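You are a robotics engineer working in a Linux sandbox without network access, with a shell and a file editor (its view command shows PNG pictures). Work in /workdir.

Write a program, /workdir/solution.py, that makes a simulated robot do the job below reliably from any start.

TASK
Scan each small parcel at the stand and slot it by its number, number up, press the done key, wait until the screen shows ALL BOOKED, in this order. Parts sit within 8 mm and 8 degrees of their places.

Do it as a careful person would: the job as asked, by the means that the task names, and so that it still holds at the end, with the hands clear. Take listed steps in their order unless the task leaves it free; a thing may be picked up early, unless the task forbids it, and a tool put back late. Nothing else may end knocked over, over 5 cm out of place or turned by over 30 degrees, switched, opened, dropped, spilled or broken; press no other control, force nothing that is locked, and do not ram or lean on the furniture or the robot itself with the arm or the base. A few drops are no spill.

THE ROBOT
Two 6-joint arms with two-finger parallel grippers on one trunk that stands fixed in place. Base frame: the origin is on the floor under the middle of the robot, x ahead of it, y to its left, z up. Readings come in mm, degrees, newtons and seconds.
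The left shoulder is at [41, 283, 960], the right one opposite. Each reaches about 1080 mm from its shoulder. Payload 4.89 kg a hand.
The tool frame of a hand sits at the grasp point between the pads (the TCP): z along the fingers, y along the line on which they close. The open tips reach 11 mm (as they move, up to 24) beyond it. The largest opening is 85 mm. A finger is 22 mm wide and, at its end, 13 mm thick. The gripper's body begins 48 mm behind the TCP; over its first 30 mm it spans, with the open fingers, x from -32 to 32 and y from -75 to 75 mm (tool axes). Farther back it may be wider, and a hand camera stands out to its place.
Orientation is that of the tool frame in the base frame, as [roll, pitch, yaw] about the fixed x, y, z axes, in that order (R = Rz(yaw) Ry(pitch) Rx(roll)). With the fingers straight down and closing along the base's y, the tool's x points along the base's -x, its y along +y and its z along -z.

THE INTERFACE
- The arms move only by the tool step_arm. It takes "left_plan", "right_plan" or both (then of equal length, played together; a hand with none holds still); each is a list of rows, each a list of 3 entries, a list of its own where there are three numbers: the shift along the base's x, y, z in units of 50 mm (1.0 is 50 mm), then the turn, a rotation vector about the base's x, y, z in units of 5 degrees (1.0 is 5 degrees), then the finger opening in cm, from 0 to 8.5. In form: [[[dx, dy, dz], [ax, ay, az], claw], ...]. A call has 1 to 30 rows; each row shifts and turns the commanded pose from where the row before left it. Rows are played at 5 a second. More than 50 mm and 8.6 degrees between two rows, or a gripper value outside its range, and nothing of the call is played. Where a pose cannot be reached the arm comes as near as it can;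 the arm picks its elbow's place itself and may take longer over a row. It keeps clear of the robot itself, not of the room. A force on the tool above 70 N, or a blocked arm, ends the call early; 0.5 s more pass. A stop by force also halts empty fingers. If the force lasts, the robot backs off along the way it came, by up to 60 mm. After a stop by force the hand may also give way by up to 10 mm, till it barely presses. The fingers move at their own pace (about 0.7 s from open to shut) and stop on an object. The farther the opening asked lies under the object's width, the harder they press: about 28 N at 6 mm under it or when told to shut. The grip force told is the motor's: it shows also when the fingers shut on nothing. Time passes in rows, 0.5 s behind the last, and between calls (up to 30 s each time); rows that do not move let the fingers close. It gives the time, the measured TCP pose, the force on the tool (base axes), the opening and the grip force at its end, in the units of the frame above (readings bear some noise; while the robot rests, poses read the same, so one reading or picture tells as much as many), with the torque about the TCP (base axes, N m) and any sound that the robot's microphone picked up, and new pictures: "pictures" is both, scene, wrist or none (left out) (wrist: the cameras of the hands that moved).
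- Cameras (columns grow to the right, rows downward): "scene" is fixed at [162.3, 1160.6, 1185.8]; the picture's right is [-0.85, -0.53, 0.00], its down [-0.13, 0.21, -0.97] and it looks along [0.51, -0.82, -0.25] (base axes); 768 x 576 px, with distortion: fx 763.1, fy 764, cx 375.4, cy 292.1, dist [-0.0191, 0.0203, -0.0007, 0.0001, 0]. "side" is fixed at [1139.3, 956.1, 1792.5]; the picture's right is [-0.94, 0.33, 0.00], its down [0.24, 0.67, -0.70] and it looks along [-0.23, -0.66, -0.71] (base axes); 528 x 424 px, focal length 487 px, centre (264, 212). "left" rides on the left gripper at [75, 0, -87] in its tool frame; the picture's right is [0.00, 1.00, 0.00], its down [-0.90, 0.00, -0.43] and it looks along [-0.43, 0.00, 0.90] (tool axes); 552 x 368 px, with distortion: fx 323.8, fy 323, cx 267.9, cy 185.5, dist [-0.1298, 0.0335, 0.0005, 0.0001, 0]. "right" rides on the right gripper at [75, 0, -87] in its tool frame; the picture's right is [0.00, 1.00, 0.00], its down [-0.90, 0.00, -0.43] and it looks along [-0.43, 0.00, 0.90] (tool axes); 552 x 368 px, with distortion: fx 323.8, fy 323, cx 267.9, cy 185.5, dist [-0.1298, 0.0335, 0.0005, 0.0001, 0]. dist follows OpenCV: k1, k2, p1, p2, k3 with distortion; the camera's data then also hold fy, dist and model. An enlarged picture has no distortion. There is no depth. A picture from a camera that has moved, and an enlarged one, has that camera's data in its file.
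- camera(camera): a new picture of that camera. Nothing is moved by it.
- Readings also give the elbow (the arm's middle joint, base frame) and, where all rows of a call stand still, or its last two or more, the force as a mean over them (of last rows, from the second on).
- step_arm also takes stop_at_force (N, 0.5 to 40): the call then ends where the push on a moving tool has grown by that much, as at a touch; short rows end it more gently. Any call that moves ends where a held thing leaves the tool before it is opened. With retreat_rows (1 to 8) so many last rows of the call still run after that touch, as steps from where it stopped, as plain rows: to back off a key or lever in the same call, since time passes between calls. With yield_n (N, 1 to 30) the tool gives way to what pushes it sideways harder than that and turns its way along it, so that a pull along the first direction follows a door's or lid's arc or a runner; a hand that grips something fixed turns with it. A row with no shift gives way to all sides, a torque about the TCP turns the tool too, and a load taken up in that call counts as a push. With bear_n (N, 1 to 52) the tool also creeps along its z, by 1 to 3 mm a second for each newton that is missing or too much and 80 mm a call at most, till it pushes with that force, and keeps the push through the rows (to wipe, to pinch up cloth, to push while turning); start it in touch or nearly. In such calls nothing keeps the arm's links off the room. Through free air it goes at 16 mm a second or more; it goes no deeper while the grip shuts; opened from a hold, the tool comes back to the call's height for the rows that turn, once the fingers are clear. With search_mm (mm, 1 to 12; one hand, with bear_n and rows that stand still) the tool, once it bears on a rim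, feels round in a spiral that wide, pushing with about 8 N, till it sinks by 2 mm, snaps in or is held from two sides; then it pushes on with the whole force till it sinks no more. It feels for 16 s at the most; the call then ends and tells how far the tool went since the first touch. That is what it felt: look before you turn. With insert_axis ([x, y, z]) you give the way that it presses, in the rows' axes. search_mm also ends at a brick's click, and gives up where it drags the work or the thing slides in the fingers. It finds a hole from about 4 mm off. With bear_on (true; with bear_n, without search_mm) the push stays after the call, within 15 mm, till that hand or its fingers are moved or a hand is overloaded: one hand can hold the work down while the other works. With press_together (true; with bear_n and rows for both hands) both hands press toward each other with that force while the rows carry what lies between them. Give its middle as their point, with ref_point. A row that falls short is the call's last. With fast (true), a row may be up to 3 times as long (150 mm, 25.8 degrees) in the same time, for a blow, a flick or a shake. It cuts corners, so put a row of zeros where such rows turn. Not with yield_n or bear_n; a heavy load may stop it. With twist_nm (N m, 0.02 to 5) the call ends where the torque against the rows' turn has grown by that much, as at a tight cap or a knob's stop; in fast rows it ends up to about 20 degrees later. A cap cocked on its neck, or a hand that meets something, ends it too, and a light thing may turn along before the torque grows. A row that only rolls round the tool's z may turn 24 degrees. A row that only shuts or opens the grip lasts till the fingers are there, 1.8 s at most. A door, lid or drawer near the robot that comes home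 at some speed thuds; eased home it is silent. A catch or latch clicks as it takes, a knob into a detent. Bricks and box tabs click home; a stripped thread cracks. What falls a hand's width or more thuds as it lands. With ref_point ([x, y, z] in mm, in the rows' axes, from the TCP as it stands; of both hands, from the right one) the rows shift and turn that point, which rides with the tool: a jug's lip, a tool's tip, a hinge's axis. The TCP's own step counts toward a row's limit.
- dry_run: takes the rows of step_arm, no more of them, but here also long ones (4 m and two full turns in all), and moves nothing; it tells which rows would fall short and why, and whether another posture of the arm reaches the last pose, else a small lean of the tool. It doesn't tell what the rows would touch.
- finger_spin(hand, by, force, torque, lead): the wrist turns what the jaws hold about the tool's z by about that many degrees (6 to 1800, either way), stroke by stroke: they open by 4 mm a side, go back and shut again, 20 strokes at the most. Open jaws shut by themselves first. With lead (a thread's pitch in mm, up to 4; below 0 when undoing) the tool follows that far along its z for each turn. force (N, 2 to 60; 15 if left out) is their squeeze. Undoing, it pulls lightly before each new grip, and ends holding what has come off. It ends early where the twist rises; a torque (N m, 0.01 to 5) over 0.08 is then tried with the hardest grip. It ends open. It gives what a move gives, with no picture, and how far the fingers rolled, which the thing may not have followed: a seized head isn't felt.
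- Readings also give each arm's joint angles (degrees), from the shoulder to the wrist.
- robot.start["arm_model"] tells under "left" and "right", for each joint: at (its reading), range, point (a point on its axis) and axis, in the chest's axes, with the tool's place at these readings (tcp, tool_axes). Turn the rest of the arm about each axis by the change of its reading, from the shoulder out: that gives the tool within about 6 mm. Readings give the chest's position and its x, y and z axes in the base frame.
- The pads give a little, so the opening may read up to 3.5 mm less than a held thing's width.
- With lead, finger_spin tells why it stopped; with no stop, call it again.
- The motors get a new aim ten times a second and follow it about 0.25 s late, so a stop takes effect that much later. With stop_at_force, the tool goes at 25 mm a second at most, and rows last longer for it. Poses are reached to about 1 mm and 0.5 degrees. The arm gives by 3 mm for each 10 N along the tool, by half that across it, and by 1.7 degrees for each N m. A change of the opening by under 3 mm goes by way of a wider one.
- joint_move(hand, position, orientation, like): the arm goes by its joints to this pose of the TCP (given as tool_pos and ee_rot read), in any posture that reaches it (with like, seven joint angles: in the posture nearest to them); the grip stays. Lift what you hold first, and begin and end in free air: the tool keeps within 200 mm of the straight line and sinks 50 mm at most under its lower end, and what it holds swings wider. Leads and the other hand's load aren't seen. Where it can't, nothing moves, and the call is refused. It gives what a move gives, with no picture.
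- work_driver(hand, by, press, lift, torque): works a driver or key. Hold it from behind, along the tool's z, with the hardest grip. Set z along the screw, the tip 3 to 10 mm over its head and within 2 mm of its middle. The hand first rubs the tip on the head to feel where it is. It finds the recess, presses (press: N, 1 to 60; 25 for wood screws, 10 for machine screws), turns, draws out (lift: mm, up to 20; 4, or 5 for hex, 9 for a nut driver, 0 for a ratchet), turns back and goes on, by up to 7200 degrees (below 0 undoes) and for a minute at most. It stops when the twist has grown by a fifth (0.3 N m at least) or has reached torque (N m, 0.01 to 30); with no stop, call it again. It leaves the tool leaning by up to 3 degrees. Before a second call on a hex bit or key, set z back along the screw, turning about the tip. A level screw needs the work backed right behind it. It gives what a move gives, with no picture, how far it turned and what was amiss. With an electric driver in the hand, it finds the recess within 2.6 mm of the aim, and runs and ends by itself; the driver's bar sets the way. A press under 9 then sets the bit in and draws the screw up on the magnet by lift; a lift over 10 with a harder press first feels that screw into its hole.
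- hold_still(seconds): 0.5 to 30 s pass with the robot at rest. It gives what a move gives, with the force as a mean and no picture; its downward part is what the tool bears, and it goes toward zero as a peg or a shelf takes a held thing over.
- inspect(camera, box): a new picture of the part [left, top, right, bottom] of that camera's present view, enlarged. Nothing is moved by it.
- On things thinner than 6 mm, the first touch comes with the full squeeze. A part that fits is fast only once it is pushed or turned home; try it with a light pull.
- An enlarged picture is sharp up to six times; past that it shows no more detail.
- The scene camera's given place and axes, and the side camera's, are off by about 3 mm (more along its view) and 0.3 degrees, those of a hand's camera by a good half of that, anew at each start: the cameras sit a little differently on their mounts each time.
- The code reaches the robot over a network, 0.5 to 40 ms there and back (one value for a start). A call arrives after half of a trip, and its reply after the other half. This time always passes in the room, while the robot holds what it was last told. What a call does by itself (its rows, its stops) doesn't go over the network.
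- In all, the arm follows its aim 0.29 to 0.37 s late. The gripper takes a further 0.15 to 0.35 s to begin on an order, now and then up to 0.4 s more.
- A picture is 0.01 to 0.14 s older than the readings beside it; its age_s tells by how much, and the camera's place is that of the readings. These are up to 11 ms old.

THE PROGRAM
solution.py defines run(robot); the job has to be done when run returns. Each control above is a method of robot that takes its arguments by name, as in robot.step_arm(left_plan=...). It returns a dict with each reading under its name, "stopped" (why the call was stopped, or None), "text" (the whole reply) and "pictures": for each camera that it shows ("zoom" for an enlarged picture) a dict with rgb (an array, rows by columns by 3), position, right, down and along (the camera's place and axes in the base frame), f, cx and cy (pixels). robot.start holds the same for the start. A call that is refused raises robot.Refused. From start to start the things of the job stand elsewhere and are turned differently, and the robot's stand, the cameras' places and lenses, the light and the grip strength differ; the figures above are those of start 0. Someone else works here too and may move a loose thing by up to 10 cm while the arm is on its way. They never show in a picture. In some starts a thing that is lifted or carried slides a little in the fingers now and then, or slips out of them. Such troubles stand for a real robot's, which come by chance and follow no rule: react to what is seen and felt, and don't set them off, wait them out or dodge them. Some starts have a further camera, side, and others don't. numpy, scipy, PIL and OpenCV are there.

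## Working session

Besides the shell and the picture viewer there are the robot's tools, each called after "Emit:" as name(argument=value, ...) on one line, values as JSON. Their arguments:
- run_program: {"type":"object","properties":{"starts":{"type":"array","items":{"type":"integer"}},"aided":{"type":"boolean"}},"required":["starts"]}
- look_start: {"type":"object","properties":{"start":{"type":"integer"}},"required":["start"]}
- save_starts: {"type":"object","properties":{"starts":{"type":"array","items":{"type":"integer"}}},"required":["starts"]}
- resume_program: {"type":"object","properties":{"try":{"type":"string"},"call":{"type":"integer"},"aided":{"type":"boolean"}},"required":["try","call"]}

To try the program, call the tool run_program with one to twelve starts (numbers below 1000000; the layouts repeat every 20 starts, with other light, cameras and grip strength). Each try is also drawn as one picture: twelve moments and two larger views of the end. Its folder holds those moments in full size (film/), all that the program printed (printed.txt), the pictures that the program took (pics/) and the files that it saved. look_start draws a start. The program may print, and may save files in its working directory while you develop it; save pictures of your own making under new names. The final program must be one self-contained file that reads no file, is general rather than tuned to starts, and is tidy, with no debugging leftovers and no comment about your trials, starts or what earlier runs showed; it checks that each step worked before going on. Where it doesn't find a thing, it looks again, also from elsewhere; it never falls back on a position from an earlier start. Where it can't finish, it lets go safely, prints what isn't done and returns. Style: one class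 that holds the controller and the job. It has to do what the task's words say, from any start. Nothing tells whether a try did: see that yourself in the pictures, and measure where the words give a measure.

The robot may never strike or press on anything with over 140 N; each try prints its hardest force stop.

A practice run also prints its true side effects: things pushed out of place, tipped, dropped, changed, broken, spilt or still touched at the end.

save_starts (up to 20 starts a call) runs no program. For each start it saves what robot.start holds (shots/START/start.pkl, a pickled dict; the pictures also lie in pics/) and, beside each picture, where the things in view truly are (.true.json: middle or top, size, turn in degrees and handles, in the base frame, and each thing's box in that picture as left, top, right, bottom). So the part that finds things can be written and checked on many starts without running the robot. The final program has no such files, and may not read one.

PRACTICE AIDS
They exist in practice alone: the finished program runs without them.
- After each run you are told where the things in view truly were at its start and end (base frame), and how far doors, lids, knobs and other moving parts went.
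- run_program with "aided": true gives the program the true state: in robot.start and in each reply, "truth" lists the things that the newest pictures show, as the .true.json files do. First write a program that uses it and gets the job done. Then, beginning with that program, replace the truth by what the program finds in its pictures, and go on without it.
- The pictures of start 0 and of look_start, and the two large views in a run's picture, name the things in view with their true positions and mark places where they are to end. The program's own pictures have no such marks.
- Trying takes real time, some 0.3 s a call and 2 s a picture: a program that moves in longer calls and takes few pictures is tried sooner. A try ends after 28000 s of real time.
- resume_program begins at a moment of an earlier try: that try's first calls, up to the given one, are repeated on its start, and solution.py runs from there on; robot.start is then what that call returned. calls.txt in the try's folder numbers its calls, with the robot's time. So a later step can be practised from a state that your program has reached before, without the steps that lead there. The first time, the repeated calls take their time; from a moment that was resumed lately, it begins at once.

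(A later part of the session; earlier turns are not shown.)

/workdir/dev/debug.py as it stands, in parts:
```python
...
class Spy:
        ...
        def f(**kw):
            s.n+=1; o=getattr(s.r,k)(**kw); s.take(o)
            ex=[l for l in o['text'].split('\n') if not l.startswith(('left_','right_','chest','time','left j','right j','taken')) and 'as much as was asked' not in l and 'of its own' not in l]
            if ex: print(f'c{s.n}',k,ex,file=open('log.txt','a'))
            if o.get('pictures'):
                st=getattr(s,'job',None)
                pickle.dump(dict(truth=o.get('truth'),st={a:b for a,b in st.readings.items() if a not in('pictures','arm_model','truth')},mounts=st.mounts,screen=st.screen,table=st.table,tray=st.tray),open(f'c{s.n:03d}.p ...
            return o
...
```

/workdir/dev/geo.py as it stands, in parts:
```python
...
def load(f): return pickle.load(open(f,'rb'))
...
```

Emit:
run_program(starts=[8,0,1,4,5,6,7,10], aided=true)

```text
start 8: the program ran to its end; ended at 1337 s after 711 calls; force stops 0; side effects: none; picture: runs/024_start8/film.png
truly, at the start (base frame, mm): small parcel middle [643.0, -87.0, 776.0], turned 138.0 degrees; small parcel middle [699.0, -181.0, 783.0], turned 179.0 degrees; small parcel middle [725.0, -274.0, 780.0], turned 158.0 degrees; small parcel middle [678.0, -360.0, 777.0], turned 178.0 degrees; small parcel middle [717.0, -425.0, 784.0], turned -1.0 degrees; small parcel middle [808.0, -29.0, 781.0], turned -135.0 degrees; small parcel middle [978.0, -81.0, 778.0], turned 155.0 degrees; small parcel middle [880.0, -253.0, 785.0], turned 177.0 degrees; small parcel middle [895.0, -336.0, 782.0], turned -172.0 degrees; small parcel middle [905.0, -424.0, 779.0],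 turned 19.0 degrees; done key middle [723.0, 10.0, 764.0], slid to -0.0 (shut 0.0, open 3.0); arrivals screen middle [1125.0, -220.0, 870.0], turned -90.0 degrees
truly, at the end (base frame, mm): small parcel middle [872.0, 346.0, 782.0], turned -180.0 degrees; small parcel middle [716.0, 348.0, 789.0], turned -180.0 degrees; small parcel middle [872.0, 137.0, 786.0], turned -180.0 degrees; small parcel middle [715.0, 138.0, 783.0], turned 180.0 degrees; small parcel middle [716.0, 278.0, 790.0], turned 0.0 degrees; small parcel middle [873.0, 207.0, 787.0], turned 180.0 degrees; small parcel middle [718.0, 417.0, 784.0], turned -180.0 degrees; small parcel middle [873.0, 417.0, 791.0], turned -180.0 degrees; small parcel middle [716.0, 207.0, 788.0], turned 180.0 degrees; small parcel middle [872.0, 277.0, 785.0], turned 0.0 degrees; done key middle [723.0, 10.0, 764.0], slid to -0.0 (shut 0.0, open 3.0); arrivals screen middle [1125.0, -220.0, 870.0], turned -90.0 degrees
truly, parts that move: done key slides from 0 (shut) to 3 (open) mm: -0 at the start, -0 to 2.6 on the way, -0 at the end
dropped on purpose; trying again
dropped on purpose; trying again
dropped on purpose; trying again
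a finger met something on its way down to parcel 3; trying again
the right hand fell short of its goal; trying again
All ten parcels are scanned and slotted, and the screen shows ALL BOOKED.

start 0: the program ran to its end; ended at 1928 s after 905 calls; force stops 0; side effects: none; picture: runs/024_start0/film.png
truly, at the start (base frame, mm): small parcel middle [827.0, -8.0, 776.0], turned 71.0 degrees; small parcel middle [681.0, -53.0, 783.0], turned -27.0 degrees; small parcel middle [733.0, -199.0, 780.0], turned 174.0 degrees; small parcel middle [694.0, -275.0, 777.0], turned -179.0 degrees; small parcel middle [700.0, -387.0, 784.0], turned -1.0 degrees; small parcel middle [945.0, -20.0, 781.0], turned 24.0 degrees; small parcel middle [887.0, -126.0, 778.0], turned 174.0 degrees; small parcel middle [878.0, -195.0, 785.0], turned 180.0 degrees; small parcel middle [893.0, -334.0, 782.0], turned 9.0 degrees; small parcel middle [859.0, -415.0, 779.0], turned 173.0 degrees; done key middle [723.0, 60.0, 764.0], slid to -0.0 (shut 0.0, open 3.0); arrivals screen middle [1125.0, -170.0, 870.0], turned -90.0 degrees
truly, at the end (base frame, mm): small parcel middle [870.0, 398.0, 782.0], turned 0.0 degrees; small parcel middle [715.0, 397.0, 789.0], turned 0.0 degrees; small parcel middle [872.0, 190.0, 786.0], turned 179.0 degrees; small parcel middle [714.0, 188.0, 783.0], turned -180.0 degrees; small parcel middle [715.0, 329.0, 790.0], turned 0.0 degrees; small parcel middle [872.0, 258.0, 787.0], turned 0.0 degrees; small parcel middle [714.0, 469.0, 784.0], turned 180.0 degrees; small parcel middle [809.0, 48.0, 798.0], turned -83.0 degrees; small parcel middle [716.0, 257.0, 788.0], turned 0.0 degrees; small parcel middle [872.0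, 327.0, 785.0], turned 180.0 degrees; done key middle [723.0, 60.0, 764.0], slid to -0.0 (shut 0.0, open 3.0); arrivals screen middle [1125.0, -170.0, 870.0], turned -90.0 degrees
truly, parts that move: done key slides from 0 (shut) to 3 (open) mm: -0 at the start, -0 to -0 on the way, -0 at the end
parcel 10 is not where it should be; trying again
dropped on purpose; trying again
dropped on purpose; trying again
dropped on purpose; trying again
Not finished: no way is left to get at the remaining parcels. Parcels not scanned and slotted: [6]. The screen has not shown ALL BOOKED.

start 1: the program ran to its end; ended at 1259 s after 713 calls; force stops 0; side effects: none; picture: runs/024_start1/film.png
truly, at the start (base frame, mm): small parcel middle [710.0, -38.0, 776.0], turned -7.0 degrees; small parcel middle [678.0, -131.0, 783.0], turned 173.0 degrees; small parcel middle [667.0, -207.0, 780.0], turned 180.0 degrees; small parcel middle [731.0, -281.0, 777.0], turned -180.0 degrees; small parcel middle [682.0, -383.0, 784.0], turned 42.0 degrees; small parcel middle [858.0, -8.0, 781.0], turned 104.0 degrees; small parcel middle [882.0, -137.0, 778.0], turned 179.0 degrees; small parcel middle [947.0, -202.0, 785.0], turned -3.0 degrees; small parcel middle [878.0, -285.0, 782.0], turned 171.0 degrees; small parcel middle [957.0, -397.0, 779.0], turned 26.0 degrees; done key middle [723.0, 60.0, 764.0], slid to -0.0 (shut 0.0, open 3.0); arrivals screen middle [1125.0, -170.0, 870.0], turned -90.0 degrees
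truly, at the end (base frame, mm): small parcel middle [872.0, 398.0, 782.0], turned -1.0 degrees; small parcel middle [715.0, 398.0, 789.0], turned -180.0 degrees; small parcel middle [872.0, 189.0, 786.0], turned 180.0 degrees; small parcel middle [715.0, 189.0, 783.0], turned -180.0 degrees; small parcel middle [716.0, 329.0, 790.0], turned 0.0 degrees; small parcel middle [872.0, 258.0, 787.0], turned 0.0 degrees; small parcel middle [716.0, 467.0, 784.0], turned -180.0 degrees; small parcel middle [872.0, 468.0, 791.0], turned 0.0 degrees; small parcel middle [715.0, 258.0, 788.0], turned 180.0 degrees; small parcel middle [873.0, 329.0, 785.0], turned 0.0 degrees; done key middle [723.0, 60.0, 764.0], slid to -0.0 (shut 0.0, open 3.0); arrivals screen middle [1125.0, -170.0, 870.0], turned -90.0 degrees
truly, parts that move: done key slides from 0 (shut) to 3 (open) mm: -0 at the start, -0 to 2.4 on the way, -0 at the end
dropped on purpose; trying again
dropped on purpose; trying again
dropped on purpose; trying again
All ten parcels are scanned and slotted, and the screen shows ALL BOOKED.

start 4: the program ran to its end; ended at 830 s after 442 calls; force stops 0; side effects: arrival was dropped, not set down; arrival was dropped, not set down; arrival was dropped, not set down; picture: runs/024_start4/film.png
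truly, at the start (base frame, mm): small parcel middle [645.0, -90.0, 776.0], turned -68.0 degrees; small parcel middle [701.0, -231.0, 783.0], turned -12.0 degrees; small parcel middle [698.0, -328.0, 780.0], turned 178.0 degrees; small parcel middle [716.0, -399.0, 777.0], turned -176.0 degrees; small parcel middle [662.0, -503.0, 784.0], turned 179.0 degrees; small parcel middle [815.0, -48.0, 781.0], turned -121.0 degrees; small parcel middle [823.0, -210.0, 778.0], turned -71.0 degrees; small parcel middle [855.0, -316.0, 785.0], turned 180.0 degrees; small parcel middle [960.0, -401.0, 782.0], turned 179.0 degrees; small parcel middle [899.0, -507.0, 779.0], turned 164.0 degrees; done key middle [723.0, -40.0, 764.0], slid to -0.0 (shut 0.0, open 3.0); arrivals screen middle [1125.0, -270.0, 870.0], turned -90.0 degrees
truly, at the end (base frame, mm): small parcel middle [872.0, 298.0, 782.0], turned 0.0 degrees; small parcel middle [716.0, 297.0, 789.0], turned 0.0 degrees; small parcel middle [873.0, 88.0, 786.0], turned 180.0 degrees; small parcel middle [717.0, 87.0, 783.0], turned 180.0 degrees; small parcel middle [662.0, -504.0, 784.0], turned 180.0 degrees; small parcel middle [873.0, 158.0, 787.0], turned 0.0 degrees; small parcel middle [716.0, 367.0, 784.0], turned 0.0 degrees; small parcel middle [871.0, 368.0, 791.0], turned 180.0 degrees; small parcel middle [759.0, -311.0, 782.0], turned -170.0 degrees; small parcel middle [732.0, -184.0, 762.0], turned -170.0 degrees; done key middle [723.0, -40.0, 764.0], slid to -0.0 (shut 0.0, open 3.0); arrivals screen middle [1125.0, -270.0, 870.0], turned -90.0 degrees; track roller middle [735.0, 516.0, 766.0], turned -90.0 degrees; track roller middle [735.0, 572.0, 766.0], turned -90.0 degrees; track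 roller middle [735.0, 628.0, 766.0], turned -90.0 degrees; roller holder middle [735.0, 600.0, 755.0], turned -90.0 degrees
truly, parts that move: done key slides from 0 (shut) to 3 (open) mm: -0 at the start, -0 to -0 on the way, -0 at the end
dropped on purpose; trying again
dropped on purpose; trying again
dropped on purpose; trying again
there is no free spot on the table; trying again
there is no free spot on the table; trying again
there is no free spot on the table; trying again
there is no free spot on the table; trying again
there is no free spot on the table; trying again
there is no free spot on the table; trying again
there is no free spot on the table; trying again
there is no free spot on the table; trying again
there is no free spot on the table; trying again
there is no free spot on the table; trying again
there is no free spot on the table; trying again
there is no free spot on the table; trying again
there is no free spot on the table; trying again
there is no free spot on the table; trying again
there is no free spot on the table; trying again
there is no free spot on the table; trying again
there is no free spot on the table; trying again
there is no free spot on the table; trying again
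there is no free spot on the table; trying again
there is no free spot on the table; trying again
there is no free spot on the table; trying again
there is no free spot on the table; trying again
there is no free spot on the table; trying again
there is no free spot on the table; trying again
there is no free spot on the table; trying again
there is no free spot on the table; trying again
there is no free spot on the table; trying again
there is no free spot on the table; trying again
there is no free spot on the table; trying again
there is no free spot on the table; trying again
there is no free spot on the table; trying again
there is no free spot on the table; trying again
there is no free spot on the table; trying again
there is no free spot on the table; trying again
there is no free spot on the table; trying again
there is no free spot on the table; trying again
there is no free spot on the table; trying again
Not finished: there were too many troubles. Parcels not scanned and slotted: [3, 4, 8]. The screen has not shown ALL BOOKED.

start 5: the program ran to its end; ended at 867 s after 542 calls; force stops 0; side effects: none; picture: runs/024_start5/film.png
truly, at the start (base frame, mm): small parcel middle [672.0, 21.0, 776.0], turned 119.0 degrees; small parcel middle [688.0, -85.0, 783.0], turned 170.0 degrees; small parcel middle [694.0, -156.0, 780.0], turned 180.0 degrees; small parcel middle [724.0, -225.0, 777.0], turned -180.0 degrees; small parcel middle [637.0, -340.0, 784.0], turned -88.0 degrees; small parcel middle [814.0, 111.0, 781.0], turned 96.0 degrees; small parcel middle [935.0, -12.0, 778.0], turned 163.0 degrees; small parcel middle [865.0, -157.0, 785.0], turned -167.0 degrees; small parcel middle [952.0, -239.0, 782.0],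 turned -180.0 degrees; small parcel middle [731.0, -344.0, 779.0], turned 111.0 degrees; done key middle [723.0, 110.0, 764.0], slid to -0.0 (shut 0.0, open 3.0); arrivals screen middle [1125.0, -120.0, 870.0], turned -90.0 degrees
truly, at the end (base frame, mm): small parcel middle [873.0, 447.0, 782.0], turned 180.0 degrees; small parcel middle [716.0, 447.0, 789.0], turned -180.0 degrees; small parcel middle [874.0, 238.0, 786.0], turned 179.0 degrees; small parcel middle [716.0, 237.0, 783.0], turned 180.0 degrees; small parcel middle [716.0, 377.0, 790.0], turned 0.0 degrees; small parcel middle [873.0, 310.0, 787.0], turned -179.0 degrees; small parcel middle [716.0, 518.0, 784.0], turned 180.0 degrees; small parcel middle [872.0, 518.0, 791.0], turned 180.0 degrees; small parcel middle [716.0, 308.0, 788.0], turned -180.0 degrees; small parcel middle [872.0, 378.0, 785.0], turned 180.0 degrees; done key middle [723.0, 110.0, 764.0], slid to -0.0 (shut 0.0, open 3.0); arrivals screen middle [1125.0, -120.0, 870.0], turned -90.0 degrees
truly, parts that move: done key slides from 0 (shut) to 3 (open) mm: -0 at the start, -0 to 2.7 on the way, -0 at the end
dropped on purpose; trying again
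dropped on purpose; trying again
dropped on purpose; trying again
All ten parcels are scanned and slotted, and the screen shows ALL BOOKED.

start 6: the program ran to its end; ended at 844 s after 356 calls; force stops 0; side effects: none; picture: runs/024_start6/film.png
truly, at the start (base frame, mm): small parcel middle [710.0, -113.0, 776.0], turned -168.0 degrees; small parcel middle [695.0, -212.0, 783.0], turned -167.0 degrees; small parcel middle [804.0, -316.0, 780.0], turned -178.0 degrees; small parcel middle [736.0, -436.0, 777.0], turned -125.0 degrees; small parcel middle [634.0, -488.0, 784.0], turned -99.0 degrees; small parcel middle [886.0, -78.0, 781.0], turned -131.0 degrees; small parcel middle [871.0, -207.0, 778.0], turned 16.0 degrees; small parcel middle [968.0, -318.0, 785.0], turned 172.0 degrees; small parcel middle [863.0, -389.0, 782.0], turned 179.0 degrees; small parcel middle [969.0, -479.0, 779.0], turned -19.0 degrees; done key middle [723.0, -40.0, 764.0], slid to -0.0 (shut 0.0, open 3.0); arrivals screen middle [1125.0, -270.0, 870.0], turned -90.0 degrees
truly, at the end (base frame, mm): small parcel middle [874.0, 296.0, 782.0], turned -180.0 degrees; small parcel middle [716.0, 297.0, 789.0], turned 180.0 degrees; small parcel middle [701.0, -146.0, 762.0], turned -165.0 degrees; small parcel middle [736.0, -436.0, 777.0], turned -125.0 degrees; small parcel middle [634.0, -488.0, 784.0], turned -99.0 degrees; small parcel middle [886.0, -78.0, 781.0], turned -131.0 degrees; small parcel middle [785.0, -277.0, 762.0], turned 23.0 degrees; small parcel middle [968.0, -318.0, 785.0], turned 172.0 degrees; small parcel middle [864.0, -386.0, 782.0], turned 179.0 degrees; small parcel middle [969.0, -479.0, 779.0], turned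 -19.0 degrees; done key middle [723.0, -40.0, 764.0], slid to -0.0 (shut 0.0, open 3.0); arrivals screen middle [1125.0, -270.0, 870.0], turned -90.0 degrees
truly, parts that move: done key slides from 0 (shut) to 3 (open) mm: -0 at the start, -0 to -0 on the way, -0 at the end
dropped on purpose; trying again
dropped on purpose; trying again
there is no free spot on the table; trying again
there is no free spot on the table; trying again
there is no free spot on the table; trying again
there is no free spot on the table; trying again
there is no free spot on the table; trying again
there is no free spot on the table; trying again
there is no free spot on the table; trying again
there is no free spot on the table; trying again
there is no free spot on the table; trying again
there is no free spot on the table; trying again
there is no free spot on the table; trying again
there is no free spot on the table; trying again
there is no free spot on the table; trying again
there is no free spot on the table; trying again
there is no free spot on the table; trying again
there is no free spot on the table; trying again
there is no free spot on the table; trying again
there is no free spot on the table; trying again
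there is no free spot on the table; trying again
there is no free spot on the table; trying again
there is no free spot on the table; trying again
there is no free spot on the table; trying again
there is no free spot on the table; trying again
there is no free spot on the table; trying again
there is no free spot on the table; trying again
there is no free spot on the table; trying again
there is no free spot on the table; trying again
there is no free spot on the table; trying again
there is no free spot on the table; trying again
there is no free spot on the table; trying again
there is no free spot on the table; trying again
there is no free spot on the table; trying again
there is no free spot on the table; trying again
there is no free spot on the table; trying again
there is no free spot on the table; trying again
there is no free spot on the table; trying again
there is no free spot on the table; trying again
there is no free spot on the table; trying again
Not finished: there were too many troubles. Parcels not scanned and slotted: [1, 3, 4, 5, 6, 8, 9, 10]. The screen has not shown ALL BOOKED.

start 7: the program did not end by itself; ended at 4399 s after 1942 calls; force stops 0; side effects: none; picture: runs/024_start7/film.png
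truly, at the start (base frame, mm): small parcel middle [730.0, -46.0, 776.0], turned -164.0 degrees; small parcel middle [726.0, -131.0, 783.0], turned -176.0 degrees; small parcel middle [745.0, -211.0, 780.0], turned 169.0 degrees; small parcel middle [676.0, -319.0, 777.0], turned -144.0 degrees; small parcel middle [647.0, -423.0, 784.0], turned 175.0 degrees; small parcel middle [874.0, 1.0, 781.0], turned 18.0 degrees; small parcel middle [885.0, -129.0, 778.0], turned -171.0 degrees; small parcel middle [963.0, -206.0, 785.0], turned 178.0 degrees; small parcel middle [954.0, -280.0, 782.0], turned 179.0 degrees; small parcel middle [950.0, -383.0, 779.0], turned -175.0 degrees; done key middle [723.0, 60.0, 764.0], slid to -0.0 (shut 0.0, open 3.0); arrivals screen middle [1125.0, -170.0, 870.0], turned -90.0 degrees
truly, at the end (base frame, mm): small parcel middle [873.0, 399.0, 782.0], turned -180.0 degrees; small parcel middle [716.0, 398.0, 789.0], turned 180.0 degrees; small parcel middle [872.0, 189.0, 786.0], turned -180.0 degrees; small parcel middle [716.0, 188.0, 783.0], turned 180.0 degrees; small parcel middle [673.0, -197.0, 784.0], turned 180.0 degrees; small parcel middle [872.0, 259.0, 787.0], turned 0.0 degrees; small parcel middle [715.0, 468.0, 784.0], turned -180.0 degrees; small parcel middle [723.0, 271.0, 792.0], turned 180.0 degrees; small parcel middle [773.0, -73.0, 782.0], turned -155.0 degrees; small parcel middle [873.0, 328.0, 785.0], turned 179.0 degrees; done key middle [723.0, 60.0, 764.0], slid to -0.0 (shut 0.0, open 3.0); arrivals screen middle [1125.0, -170.0, 870.0], turned -90.0 degrees; arrivals notice middle [1053.0, 279.0, 834.0], turned -88.0 degrees
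truly, parts that move: done key slides from 0 (shut) to 3 (open) mm: -0 at the start, -0 to -0 on the way, -0 at the end
dropped on purpose; trying again
dropped on purpose; trying again
dropped on purpose; trying again
parcel 4 met something on its way down; trying again
parcel 3 met something on its way down; trying again
parcel 3 met something on its way down; trying again
parcel 4 met something on its way down; trying again
parcel 4 met something on its way down; trying again
parcel 3 met something on its way down; trying again
parcel 4 met something on its way down; trying again
parcel 3 met something on its way down; trying again
parcel 4 met something on its way down; trying again

start 10: the program ran to its end; ended at 1464 s after 811 calls; force stops 0; side effects: none; picture: runs/024_start10/film.png
truly, at the start (base frame, mm): small parcel middle [705.0, 74.0, 776.0], turned -159.0 degrees; small parcel middle [762.0, -12.0, 783.0], turned 171.0 degrees; small parcel middle [736.0, -103.0, 780.0], turned -178.0 degrees; small parcel middle [712.0, -187.0, 777.0], turned -180.0 degrees; small parcel middle [721.0, -293.0, 784.0], turned -119.0 degrees; small parcel middle [870.0, 139.0, 781.0], turned 140.0 degrees; small parcel middle [941.0, -13.0, 778.0], turned 15.0 degrees; small parcel middle [953.0, -116.0, 785.0], turned -8.0 degrees; small parcel middle [903.0, -201.0, 782.0], turned 173.0 degrees; small parcel middle [852.0, -301.0, 779.0], turned -163.0 degrees; done key middle [723.0, 160.0, 764.0], slid to -0.0 (shut 0.0, open 3.0); arrivals screen middle [1125.0, -70.0, 870.0], turned -90.0 degrees
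truly, at the end (base frame, mm): small parcel middle [871.0, 496.0, 782.0], turned 180.0 degrees; small parcel middle [716.0, 497.0, 789.0], turned 0.0 degrees; small parcel middle [876.0, 288.0, 786.0], turned -179.0 degrees; small parcel middle [715.0, 289.0, 783.0], turned -179.0 degrees; small parcel middle [715.0, 427.0, 790.0], turned -180.0 degrees; small parcel middle [871.0, 357.0, 787.0], turned -180.0 degrees; small parcel middle [717.0, 568.0, 784.0], turned 0.0 degrees; small parcel middle [873.0, 568.0, 791.0], turned 0.0 degrees; small parcel middle [715.0, 358.0, 788.0], turned -180.0 degrees; small parcel middle [796.0, 198.0, 782.0], turned 110.0 degrees; done key middle [723.0, 160.0, 764.0], slid to -0.0 (shut 0.0, open 3.0); arrivals screen middle [1125.0, -70.0, 870.0], turned -90.0 degrees
truly, parts that move: done key slides from 0 (shut) to 3 (open) mm: -0 at the start, -0 to -0 on the way, -0 at the end
parcel 2 slipped out of the left hand; trying again
parcel 2 slipped out of the left hand; trying again
dropped on purpose; trying again
parcel 4 slipped out of the left hand; trying again
dropped on purpose; trying again
parcel 8 slipped out of the left hand; trying again
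dropped on purpose; trying again
the fingertips did not come down on parcel 8; trying again
the fingertips did not come down on parcel 8; trying again
Not finished: no way is left to get at the remaining parcels. Parcels not scanned and slotted: [8]. The screen has not shown ALL BOOKED.
```

```bash
cd /workdir/runs; grep -h "DROP\|TROUBLE\|DRAW\|drawn\|TIP\|tipped\|CRASH\|END\|body\|search" 024_start7/log.txt | cut -c1-170 | head -50; tail -3 024_start7/log.txt | cut -c1-200; tail -3 024_start7/calls.txt; ls -l --time-style=full-iso 024_start7/c*.pkl | tail -2; ls -l --time-style=full-iso 024_start7/c003.pkl; grep -h END 024_*/log.txt
```

```text
[447s c273] DROP 6 [ 746.6 -178.2  931.8] ([748.0, -222.0, 763.0], -167.0, 90)
[447s c273] TROUBLE dropped on purpose ([748.0, -222.0, 763.0], -167.0, 90) [ 746.6 -179.2  932.1]
[477s c287]   body 6 (array([ 749. , -221.2,  783.8]), 14) ([748.0, -222.0, 763.0], -167.0, 90) 20s
[522s c295]   search 6 (array([ 759.1, -265.9,  763.5]), 90) ([748.0, -222.0, 763.0], -167.0, 90)
[522s c295] TIP 6 right label [ 759.1 -265.9  763.5] n -76 tilt 90 lean 45 ([748.0, -222.0, 763.0], -167.0, 90)
[555s c309]   tipped ([737.0, -176.0, 785.0], -169.0, 0)
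[559s c311]   search 6 (array([ 737.3, -176. ,  831.4]), 0) ([737.0, -176.0, 785.0], -169.0, 0)
[604s c335] DROP 6 [845.1 363.9 931.8] ([834.0, 291.0, 797.0], -175.0, 90)
[604s c335] TROUBLE dropped on purpose ([834.0, 291.0, 797.0], -175.0, 90) [844.7 365.  931.6]
[629s c349]   body 6 (array([833.7, 291.4, 817.8]), 6) ([834.0, 291.0, 797.0], -175.0, 90) 21s
[673s c357]   search 6 (array([837.6, 245.2, 796.8]), 89) ([834.0, 291.0, 797.0], -175.0, 90)
[673s c357] DRAW 6 left [-40.7 -29.1   0. ] lean 0 ([834.0, 291.0, 797.0], -175.0, 90)
[694s c367]   drawn ([816.0, 277.0, 797.0], -177.0, 90)
[719s c379]   body 6 (array([815.2, 277.6, 817.8]), 3) ([816.0, 277.0, 797.0], -177.0, 90) 22s
[755s c385]   search 6 (array([817.6, 232.5, 795.8]), 90) ([816.0, 277.0, 797.0], -177.0, 90)
[755s c385] DRAW 6 left [-49.9  -2.6   0. ] lean 0 ([816.0, 277.0, 797.0], -177.0, 90)
[777s c396]   drawn ([770.0, 274.0, 797.0], -180.0, 90)
[801s c408]   body 6 (array([768.2, 272.6, 817.8]), 0) ([770.0, 274.0, 797.0], -180.0, 90) 22s
[843s c414]   search 6 (array([768.2, 227.5, 795.8]), 90) ([770.0, 274.0, 797.0], -180.0, 90)
[843s c414] DRAW 6 left [-50.   0.   0.] lean 0 ([770.0, 274.0, 797.0], -180.0, 90)
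[864s c423]   drawn ([722.0, 274.0, 797.0], 180.0, 93)
[888s c435]   body 6 (array([719.2, 273.1, 817.8]), -1) ([722.0, 274.0, 797.0], 180.0, 93) 18s
[922s c441]   search 6 (array([718.4, 228. , 795.8]), 90) ([722.0, 274.0, 797.0], 180.0, 93)
[922s c441] DRAW 6 left [50.  -0.9  0. ] lean 0 ([722.0, 274.0, 797.0], 180.0, 93)
[942s c450]   drawn ([724.0, 271.0, 793.0], 180.0, 111)
[970s c462]   body 6 False ([724.0, 271.0, 793.0], 180.0, 111) 21s
[1104s c505]   search 6 False ([724.0, 271.0, 793.0], 180.0, 111)
[1287s c604] DROP 8 [ 773.9 -236.1  931.8] ([779.0, -283.0, 762.0], -171.0, 90)
[1287s c604] TROUBLE dropped on purpose ([779.0, -283.0, 762.0], -171.0, 90) [ 774.3 -235.9  930.6]
[1310s c618]   body 6 (array([ 775.9, -282.8,  783.8]), 9) ([779.0, -283.0, 762.0], -171.0, 90) 25s
[1359s c626]   search 8 (array([ 786.2, -322.7,  762.3]), 90) ([779.0, -283.0, 762.0], -171.0, 90)
[1359s c626] TIP 8 right label [ 786.2 -322.7  762.3] n -81 tilt 90 lean 45 ([779.0, -283.0, 762.0], -171.0, 90)
[1389s c637]   tipped ([772.0, -243.0, 779.0], -170.0, 0)
[1393s c639]   search 8 (array([ 772.3, -241.9,  819.7]), 0) ([772.0, -243.0, 779.0], -170.0, 0)
[1470s c687] TROUBLE parcel 4 met something on its way down ([716.0, 258.0, 891.0], -180.0, 0) [714.5 257.8 918.1]
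[1524s c714]   body 6 False ([723.0, 271.0, 793.0], 180.0, 111) 23s
[1667s c757]   search 6 False ([723.0, 271.0, 793.0], 180.0, 111)
[1832s c842] TROUBLE parcel 3 met something on its way down ([716.0, 325.0, 893.0], 180.0, 1) [715.1 325.3 926.7]
[1884s c869]   body 6 False ([723.0, 271.0, 792.0], 180.0, 116) 15s
[2010s c912]   search 6 False ([723.0, 271.0, 792.0], 180.0, 116)
[2204s c1017]   body 6 False ([723.0, 271.0, 792.0], 180.0, 116) 20s
[2328s c1060]   search 6 False ([723.0, 271.0, 792.0], 180.0, 116)
[2418s c1111] TROUBLE parcel 3 met something on its way down ([715.0, 327.0, 893.0], 180.0, 0) [714.1 327.  922.6]
[2473s c1138]   body 6 False ([723.0, 271.0, 792.0], 180.0, 117) 18s
[2596s c1181]   search 6 False ([723.0, 271.0, 792.0], 180.0, 117)
[2681s c1231] TROUBLE parcel 4 met something on its way down ([715.0, 258.0, 890.0], -180.0, 0) [715.5 257.6 925. ]
[2728s c1255]   body 6 False ([723.0, 271.0, 792.0], 180.0, 117) 17s
[2848s c1298]   search 6 False ([723.0, 271.0, 792.0], 180.0, 117)
[2952s c1344]   body 6 False ([723.0, 271.0, 792.0], 180.0, 117) 23s
[3085s c1387]   search 6 False ([723.0, 271.0, 792.0], 180.0, 117)
[4316s c1912]   touch [ 0.5 -0.1 35.7]
[4317s c1913] TROUBLE parcel 4 met something on its way down ([715.0, 258.0, 889.0], 180.0, 0) [714.3 257.6 916.7]
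[4368s c1937]   body 6 False ([723.0, 271.0, 792.0], 180.0, 122) 19s
1940 4396.4 s step_arm
1941 4396.5 s camera
1942 4399.1 s step_arm
-rw-r--r-- 1 agent agent 6101 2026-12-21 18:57:53.304750096 +0000 024_start7/c993.pkl
-rw-r--r-- 1 agent agent 6103 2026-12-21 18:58:34.723963288 +0000 024_start7/c998.pkl
-rw-r--r-- 1 agent agent 4064 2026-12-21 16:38:10.793052332 +0000 024_start7/c003.pkl
[1928s c905] END real 7335 s unfinished [6]
[1259s c713] END real 3689 s unfinished []
[1464s c811] END real 4741 s unfinished [8]
[830s c442] END real 2067 s unfinished [3, 4, 8]
[867s c542] END real 2222 s unfinished []
[844s c356] END real 2229 s unfinished [1, 3, 4, 5, 6, 8, 9, 10]
[1337s c711] END real 3650 s unfinished []
```

```bash
cd /workdir/runs; for s in 8 0 1 4 5 6 10; do echo == $s; grep -h "DROP\|TROUBLE\|DRAW\|drawn\|TIP\|tipped\|CRASH\|body\|search\|play" 024_start$s/log.txt | grep -v "on purpose" | sed -E "s/array//g; s/\.0//g; s/ +/ /g" | cut -c1-150 | head -34; done
```

```text
== 8
[255s c154] DROP 6 [ 748.4 -149. 931.7] ([740, -170, 785], 169, 0)
[259s c158] search 6 (([ 740.3, -170. , 831.4]), 0) ([740, -170, 785], 169, 0)
[522s c319] DROP 8 [ 841. -347.7 931.7] ([851, -394, 762], 9, 90)
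[542s c333] body 6 (([ 851.4, -394. , 783.7]), 10) ([851, -394, 762], 9, 90) 22s
[585s c341] search 8 (([ 858.7, -433.9, 762.3]), 90) ([851, -394, 762], 9, 90)
[585s c341] TIP 8 right label [ 858.7 -433.9 762.3] n -81 tilt 90 lean 45 ([851, -394, 762], 9, 90)
[607s c348] play {'bear_n': 8, 'bear_on': True} off [ 0. 1.2 -1.4] F [-3.1, 2.6, 8.6]
[608s c349] play {'stop_at_force': 15} off [-0.2 -1.6 -4.8] F [-0.7, -0.3, -0.1]
[617s c354] tipped ([845, -353, 779], 9, 0)
[622s c356] search 8 (([ 845.7, -353.4, 819.1]), 0) ([845, -353, 779], 9, 0)
[699s c404] DROP 8 [805.1 115.3 931.7] ([814, 6, 801], 105, 90)
[730s c418] body 6 False ([814, 6, 801], 105, 90) 21s
[839s c452] search 8 False ([814, 6, 801], 105, 90)
[869s c464] TROUBLE a finger met something on its way down to parcel 3 ([717, -425, 784], -1, 0) [ 718. -422.5 892.7]
[1056s c574] DRAW 8 left [36.7 33.9 0. ] lean 15 ([814, 6, 801], 105, 90)
[1068s c579] play {'bear_n': 4} off [-0.7 -0.8 8. ] F [1.6, -1.1, 6.7]
[1069s c580] play {} off [-1. 0.8 -5.1] F [-0.3, -0.4, -0.1]
[1072s c583] drawn ([821, -1, 801], 3, 90)
[1101s c595] body 6 False ([821, -1, 801], 3, 90) 21s
[1133s c599] search 8 (([823.1, -38.4, 798.3]), 90) ([821, -1, 801], 3, 90)
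[1214s c644] DRAW 1 right [-135.9 63.5 0. ] lean 42 ([978, -81, 778], 155, 0)
[1236s c651] play {'bear_n': 4} off [18.7 2.5 -0.7] F [9.6, -5.8, 26]
[1238s c652] play {} off [ -4.3 1.6 -16.6] F [0.7, 0.1, -0.3]
[1238s c653] drawn ([856, -14, 778], 155, 0)
[1246s c657] search 1 (([856.7, -13.7, 817.8]), 0) ([856, -14, 778], 155, 0)
== 0
[192s c120] TROUBLE parcel 10 is not where it should be ([668, -190, 780], 174, 0) [ 732.5 -200.3 944.5]
[204s c124] search 10 (([ 666.8, -191.4, 822.1]), 0) ([668, -190, 780], 174, 0)
[339s c213] DROP 6 [799.8 179. 932. ] ([809, 48, 798], -83, 90)
[367s c227] body 6 False ([809, 48, 798], -83, 90) 22s
[477s c263] search 6 False ([809, 48, 798], -83, 90)
[682s c374] DROP 5 [ 694.7 -238.7 932. ] ([694, -242, 777], -179, 0)
[686s c378] search 5 (([ 693.6, -243.5, 814.6]), 0) ([694, -242, 777], -179, 0)
[955s c559] DROP 8 [ 704.2 -181.9 932. ] ([694, -180, 779], -174, 0)
[959s c563] search 8 (([ 692.7, -180.8, 820.2]), 0) ([694, -180, 779], -174, 0)
[1135s c670] body 6 False ([809, 48, 798], -83, 90) 18s
[1277s c706] search 6 False ([809, 48, 798], -83, 90)
[1410s c752] body 6 False ([809, 48, 798], -83, 90) 24s
[1566s c788] search 6 False ([809, 48, 798], -83, 90)
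[1694s c834] body 6 False ([809, 48, 798], -83, 90) 23s
[1832s c870] search 6 False ([809, 48, 798], -83, 90)
== 1
[170s c108] DROP 2 [741.8 262.9 932.1] ([730, 267, 817], 136, 0)
[179s c114] search 2 (([729.6, 265.9, 860.1]), 0) ([730, 267, 817], 136, 0)
[381s c248] DROP 4 [ 721.2 -147.3 932.1] ([724, -104, 761], -174, 90)
[411s c262] body 6 (([ 720.8, -104.7, 784.1]), 7) ([724, -104, 761], -174, 90) 22s
[440s c264] search 4 (([718.3, -61.8, 760.8]), 90) ([724, -104, 761], -174, 90)
[440s c264] TIP 4 right label [718.3 -61.8 760.8] n 97 tilt 90 lean 20 ([724, -104, 761], -174, 90)
[459s c269] play {'bear_n': 8, 'bear_on': True} off [ 1.2 0.5 -3.3] F [-2.9, -1.8, 10.1]
[461s c270] play {'stop_at_force': 15} off [ 0.1 0.4 -5.8] F [1.3, 0.1, 0.2]
[469s c275] tipped ([716, -94, 761], -167, 90)
[495s c287] body 6 (([712.9, -93.7, 784.1]), 13) ([716, -94, 761], -167, 90) 21s
[524s c289] search 4 (([705.2, -52.1, 760.7]), 90) ([716, -94, 761], -167, 90)
[524s c289] TIP 4 right label [705.2 -52.1 760.7] n 103 tilt 90 lean 20 ([716, -94, 761], -167, 90)
[543s c295] play {'bear_n': 8, 'bear_on': True} off [ 1. 0.5 -3.1] F [-2, -1.7, 8.9]
[544s c296] play {'stop_at_force': 15} off [-0.1 -0. -4.6] F [0.3, -0.3, 0]
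[553s c301] tipped ([714, -82, 761], -168, 90)
[583s c313] body 6 (([711.2, -83. , 784.1]), 12) ([714, -82, 761], -168, 90) 21s
[612s c315] search 4 (([705. , -40.8, 760.8]), 90) ([714, -82, 761], -168, 90)
[612s c315] TIP 4 right label [705. -40.8 760.8] n 102 tilt 90 lean 32 ([714, -82, 761], -168, 90)
[627s c321] play {'bear_n': 8, 'bear_on': True} off [ 0.9 1.3 -3. ] F [-3.2, -3.3, 10.4]
[628s c322] play {'stop_at_force': 15} off [-2. 1. -4.] F [-0.9, 0, -0.1]
[637s c327] tipped ([724, -125, 782], -167, 0)
[641s c329] search 4 (([ 723.3, -124. , 824.4]), 0) ([724, -125, 782], -167, 0)
[885s c487] DROP 1 [ 802.2 -130.2 932.1] ([795, -121, 762], 156, 90)
[913s c501] body 6 (([ 794. , -120.5, 784.1]), 156) ([795, -121, 762], 156, 90) 22s
[949s c509] search 1 (([809.4, -85.2, 763.1]), 90) ([795, -121, 762], 156, 90)
[949s c509] TIP 1 right label [809.4 -85.2 763.1] n 66 tilt 90 lean 45 ([795, -121, 762], 156, 90)
[968s c515] play {'bear_n': 8, 'bear_on': True} off [-0.2 -0.6 -0.5] F [-3.8, -2.5, 8.2]
[969s c516] play {'stop_at_force': 15} off [-0.2 2. -4. ] F [-0.8, 0.5, 0.1]
[977s c521] tipped ([780, -155, 778], 145, 0)
[981s c523] search 1 (([ 778.6, -154.4, 817.9]), 0) ([780, -155, 778], 145, 0)
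== 4
[404s c240] DROP 10 [ 673.2 -201.2 931.9] ([668, -188, 780], 179, 0)
[408s c244] search 10 (([ 667.9, -188.8, 820.5]), 0) ([668, -188, 780], 179, 0)
[558s c335] DROP 4 [ 783.6 -276.4 931.9] ([768, -348, 761], -170, 90)
[581s c349] body 6 (([ 766.6, -348. , 783.9]), 10) ([768, -348, 761], -170, 90) 21s
[622s c357] search 4 (([ 776.3, -388.9, 759.3]), 90) ([768, -348, 761], -170, 90)
[622s c357] TIP 4 right label [ 776.3 -388.9 759.3] n -80 tilt 90 lean 45 ([768, -348, 761], -170, 90)
[644s c364] play {'bear_n': 8, 'bear_on': True} off [ 0.3 1.4 -1.3] F [-1.4, 2.4, 9.3]
[645s c365] play {'stop_at_force': 15} off [-0.8 -1.9 -5.1] F [0.1, -0.2, 0.9]
[654s c370] tipped ([761, -304, 782], -169, 0)
[658s c372] search 4 (([ 761.7, -304.8, 823.7]), 0) ([761, -304, 782], -169, 0)
[723s c412] DROP 8 [ 726.6 -263.3 931.9] ([732, -184, 762], -170, 90)
[747s c426] body 6 (([ 731.1, -186.2, 783.9]), 10) ([732, -184, 762], -170, 90) 20s
[772s c428] search 8 (([ 726. , -145.6, 761.6]), 90) ([732, -184, 762], -170, 90)
[788s c438] TROUBLE there is no free spot on the table ([661, -503, 897], 180, 0) [ 661.9 -502.9 926.2]
== 5
[273s c172] DROP 10 [865.2 230.4 931.9] ([874, 238, 786], 179, 0)
[277s c176] search 10 (([873.9, 236.5, 826.5]), 0) ([874, 238, 786], 179, 0)
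[358s c227] DROP 6 [ 772.3 -130.5 931.9] ([806, -154, 763], 156, 90)
[371s c235] search 6 (([ 788. , -194.5, 762.3]), 90) ([806, -154, 763], 156, 90)
[484s c303] DROP 3 [ 650.4 -182.8 931.9] ([655, -166, 784], -48, 0)
[490s c307] search 3 (([ 653.8, -164.9, 831.1]), 0) ([655, -166, 784], -48, 0)
[719s c458] DRAW 6 right [-57.4 81.9 0. ] lean 0 ([806, -154, 763], 156, 90)
[740s c466] play {'bear_n': 4} off [-0. -0.8 -0.1] F [0.7, -2.5, 3.3]
[742s c467] play {} off [-1.1 0.2 -0.4] F [0.5, -0.2, 0.4]
[746s c470] drawn ([749, -74, 763], 154, 90)
[756s c476] search 6 (([ 729.2, -114.5, 764.7]), 90) ([749, -74, 763], 154, 90)
[756s c476] TIP 6 left label [ 729.2 -114.5 764.7] n -116 tilt 90 lean 45 ([749, -74, 763], 154, 90)
[776s c483] play {'bear_n': 8, 'bear_on': True} off [ 1.2 1.2 -2.8] F [1.9, 2.9, 8.2]
[778s c484] play {'stop_at_force': 15} off [-1.7 -2.7 -4.7] F [0.3, -0.3, 0.3]
[786s c489] tipped ([772, -31, 785], 154, 0)
[792s c491] search 6 (([771.9, -32. , 831.2]), 0) ([772, -31, 785], 154, 0)
== 6
[226s c134] DROP 1 [ 765.7 -197.2 931.5] ([771, -249, 762], 7, 90)
[256s c148] body 6 (([828.1, 65.3, 817.5]), 1) ([771, -249, 762], 7, 90) 22s
[409s c200] search 1 False ([771, -249, 762], 7, 90)
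[509s c248] DROP 10 [ 690.1 -195.6 931.5] ([701, -147, 762], -165, 90)
[539s c262] body 6 (([ 769.6, -247.6, 783.5]), 8) ([701, -147, 762], -165, 90) 21s
[570s c264] search 10 (([ 690.4, -107.7, 762.2]), 90) ([701, -147, 762], -165, 90)
[570s c264] TIP 10 right label [ 690.4 -107.7 762.2] n 105 tilt 90 lean 45 ([701, -147, 762], -165, 90)
[592s c272] play {'bear_n': 8, 'bear_on': True} off [0.4 2.5 3.4] F [-3.8, 6.5, 19.7]
[594s c273] play {'stop_at_force': 15} off [ 2. -0. -1.2] F [-0.9, -0.6, 4.6]
[602s c278] tipped ([701, -146, 762], -165, 90)
[632s c290] body 6 (([ 783.7, -275. , 783.5]), 23) ([701, -146, 762], -165, 90) 19s
[782s c344] search 10 (([ 690.6, -105.5, 762.7]), 89) ([701, -146, 762], -165, 90)
[802s c352] TROUBLE there is no free spot on the table ([864, -389, 894], 179, 0) [ 864. -388.6 921.1]
== 10
[114s c68] TROUBLE parcel 2 slipped out of the left hand ([718, 499, 817], 96, 0) [717.2 497.9 920.1]
[119s c74] search 2 (([718. , 499.3, 860.3]), 0) ([718, 499, 817], 96, 0)
[137s c85] TROUBLE parcel 2 slipped out of the left hand ([714, 496, 817], 37, 0) [714.3 496.3 920.4]
[149s c95] search 2 (([713.7, 497.4, 860. ]), 0) ([714, 496, 817], 37, 0)
[268s c176] DROP 10 [830.7 246.1 932.2] ([845, 260, 814], 136, 0)
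[273s c180] search 10 (([843.9, 260.9, 854.8]), 0) ([845, 260, 814], 136, 0)
[484s c321] TROUBLE parcel 4 slipped out of the left hand ([715, 358, 788], -180, 0) [715.1 356.3 886.3]
[488s c327] search 4 (([715.1, 359. , 829.4]), 0) ([715, 358, 788], -180, 0)
[603s c401] DROP 8 [ 745.9 -149.8 932.2] ([749, -141, 779], 178, 0)
[607s c405] search 8 (([ 749.5, -142. , 819.4]), 0) ([749, -141, 779], 178, 0)
[641s c423] TROUBLE parcel 8 slipped out of the left hand ([773, 179, 795], 92, 17) [775.7 193.3 943.4]
[646s c428] search 8 (([773.5, 168.3, 833. ]), 17) ([773, 179, 795], 92, 17)
[672s c444] DROP 8 [831.8 266.3 932.2] ([774, 223, 808], 131, 108)
[703s c458] body 6 False ([774, 223, 808], 131, 108) 22s
[808s c487] search 8 (([739.8, 210.5, 792.6]), 108) ([774, 223, 808], 131, 108)
[1003s c603] DRAW 8 left [ 46.9 -17.3 0. ] lean 0 ([788, 215, 800], 118, 90)
[1012s c608] drawn ([789, 213, 799], 116, 90)
[1031s c616] search 8 (([754.2, 196.8, 795.6]), 89) ([789, 213, 799], 116, 90)
[1031s c616] DRAW 8 left [ 41.4 -28.1 0. ] lean 0 ([789, 213, 799], 116, 90)
[1044s c623] drawn ([792, 201, 783], 113, 97)
[1068s c633] search 8 (([758.6, 186.3, 771.2]), 95) ([792, 201, 783], 113, 97)
[1068s c633] DRAW 8 left [49.5 -7.2 0. ] lean 0 ([792, 201, 783], 113, 97)
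[1084s c639] play {'bear_n': 4} off [ 0.5 0.5 -4.4] F [-0.1, -0.1, 0.3]
[1086s c640] play {} off [-0.3 0.2 0.1] F [0.2, -1.2, 0.6]
[1090s c643] drawn ([793, 200, 783], 112, 96)
[1109s c651] search 8 (([758. , 187.8, 773.6]), 96) ([793, 200, 783], 112, 96)
[1109s c651] DRAW 8 left [49.4 -7.4 0. ] lean 0 ([793, 200, 783], 112, 96)
[1122s c656] play {'bear_n': 4} off [ 0.3 0.4 -4.1] F [-0.3, -0.5, 0.4]
[1123s c657] play {} off [0.1 0. 0.1] F [-0.4, 0.4, -0.6]
[1127s c660] drawn ([793, 200, 783], 112, 96)
[1143s c668] search 8 (([758. , 187.1, 774.9]), 96) ([793, 200, 783], 112, 96)
[1143s c668] DRAW 8 left [49.4 -7.8 0. ] lean 0 ([793, 200, 783], 112, 96)
[1156s c673] play {'bear_n': 4} off [ 0.7 0.1 -4.7] F [0.3, -0.6, 0.9]
[1157s c674] play {} off [ 0.1 0.1 -0.1] F [0, 1.1, 0.1]
```

```bash
cd /workdir/runs; python3 - <<'EOF'
import glob,os,pickle
for r in ('024_start7','024_start0'):
    fs=sorted(glob.glob(r+'/c*.pkl'),key=lambda f:int(f.split('/c')[1][:-4]))
    t0=os.path.getmtime(fs[0])
    print(r,len(fs),[(f.split('/c')[1][:-4],round(pickle.load(open(f,'rb'))['st']['time_s']),round(os.path.getmtime(f)-t0)) for f in fs[::len(fs)//16]])
EOF
grep -B3 "a finger met" 024_start8/log.txt | cut -c1-200; grep "search 8\|HANDLE 8" 024_start8/log.txt | tail -4 | cut -c1-160
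```

```text
024_start7 704 [('003', 4, 0), ('142', 232, 481), ('320', 580, 1306), ('441', 922, 2387), ('547', 1199, 3405), ('710', 1512, 4788), ('825', 1804, 6303), ('937', 2061, 7783), ('1063', 2335, 9528), ('1176', 2582, 11284), ('1287', 2825, 13055), ('1383', 3075, 14969), ('1496', 3332, 17106), ('1609', 3587, 19436), ('1718', 3845, 21892), ('1835', 4134, 24907)]
024_start0 288 [('003', 3, 0), ('040', 70, 148), ('115', 183, 395), ('199', 320, 697), ('244', 434, 1001), ('284', 531, 1274), ('351', 648, 1607), ('442', 781, 2008), ('525', 904, 2402), ('608', 1033, 2828), ('672', 1158, 3323), ('711', 1296, 3930), ('750', 1403, 4435), ('788', 1566, 5248), ('828', 1674, 5847), ('866', 1818, 6666)]
[852s c457] HANDLE 3 right relay cost 3.8 room 2.5 open 51 tilt 0 way 0.0 [ -0.   0. -14.] [ 718.4 -424.2  815.1]
[859s c459]   approach: update [-0.1 -0.4 -0.1] error [1.4 0.4 1.1] room 2.7 open 51
[868s c463]   touch [0.4 0.7 2.8]
[869s c464] TROUBLE a finger met something on its way down to parcel 3 ([717.0, -425.0, 784.0], -1.0, 0) [ 718.  -422.5  892.7]
[839s c452]   search 8 False ([814.0, 6.0, 801.0], 105.0, 90)
[1133s c599]   search 8 (array([823.1, -38.4, 798.3]), 90) ([821.0, -1.0, 801.0], 3.0, 90)
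[1133s c599] HANDLE 8 right relay cost 6.9 room 5.4 open 66 tilt 46 way 0.0 [ 12.   0. -10.] [822.7 -28.4 810.3]
[1174s c620] HANDLE 8 left slot cost 0.0 room 10.5 open 66 tilt 0 way 0.0 [  0.   0. -10.] [ 692.  -150.7  808.9]
```

```bash
cd /workdir/dev; wc -l *.py; cat build.py; cat ed.py
```

```text
    30 base.py
    16 base2.py
    16 body.py
     6 build.py
    83 debug.py
    17 ed.py
    20 evlab.py
    54 exp1.py
    19 exp2.py
    36 exp3.py
    12 exp4.py
    31 geo.py
    62 ink.py
  1647 lib.py
    44 mkoutlines.py
    18 mkstate.py
    33 mktemplates.py
    24 mkwords.py
    15 mont.py
    51 p0_head.py
   146 p1_geometry.py
   167 p2_pictures.py
   286 p3_prints.py
    48 p4_screen.py
   869 p5_job.py
    54 plansim.py
    23 rp.py
     7 rp2.py
     8 scr.py
    11 state.py
    22 stress.py
   261 vis.py
     6 vt.py
    20 words.py
  4162 total
import sys,glob
s=''.join(open(f).read() for f in sorted(glob.glob('/workdir/dev/p[0-9]*.py'))).replace('#INK\n',open('/workdir/dev/ink.py').read()).replace('#WORDS\n',open('/workdir/dev/words.py').read())
open('/workdir/dev/lib.py','w').write(s)
if len(sys.argv)>1 and sys.argv[1]!='final':
    for f in sys.argv[1:]: s+=open(f'/workdir/dev/{f}.py').read()
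compile(s,'solution.py','exec'); open('/workdir/solution.py','w').write(s)
import re
class F:
    def __init__(s,name): s.p='/workdir/dev/'+name; s.s=open(s.p).read()
    def __enter__(s): return s
    def __exit__(s,t,*a):
        if t is None: open(s.p,'w').write(s.s)
    def sub(s,old,new):
        assert s.s.count(old)==1,(s.s.count(old),old)
        s.s=s.s.replace(old,new)
    def method(s,name,new):
        m=re.search(r'    def %s\(self.*?(?=\n\n    def |\n\n    # ---|\n\n\ndef )'%name,s.s,re.S); assert m,name
        if new.strip(): s.s=s.s[:m.start()]+new.strip('\n')+s.s[m.end():]
        else: s.s=s.s[:m.start()]+s.s[m.end()+2:]
    def func(s,name,new):
        m=re.search(r'^def %s\(.*?(?=\n\n\n|\Z)'%name,s.s,re.S|re.M); assert m,name
        if new.strip(): s.s=s.s[:m.start()]+new.strip('\n')+s.s[m.end():]
        else: s.s=s.s[:m.start()]+s.s[m.end()+3:]
```

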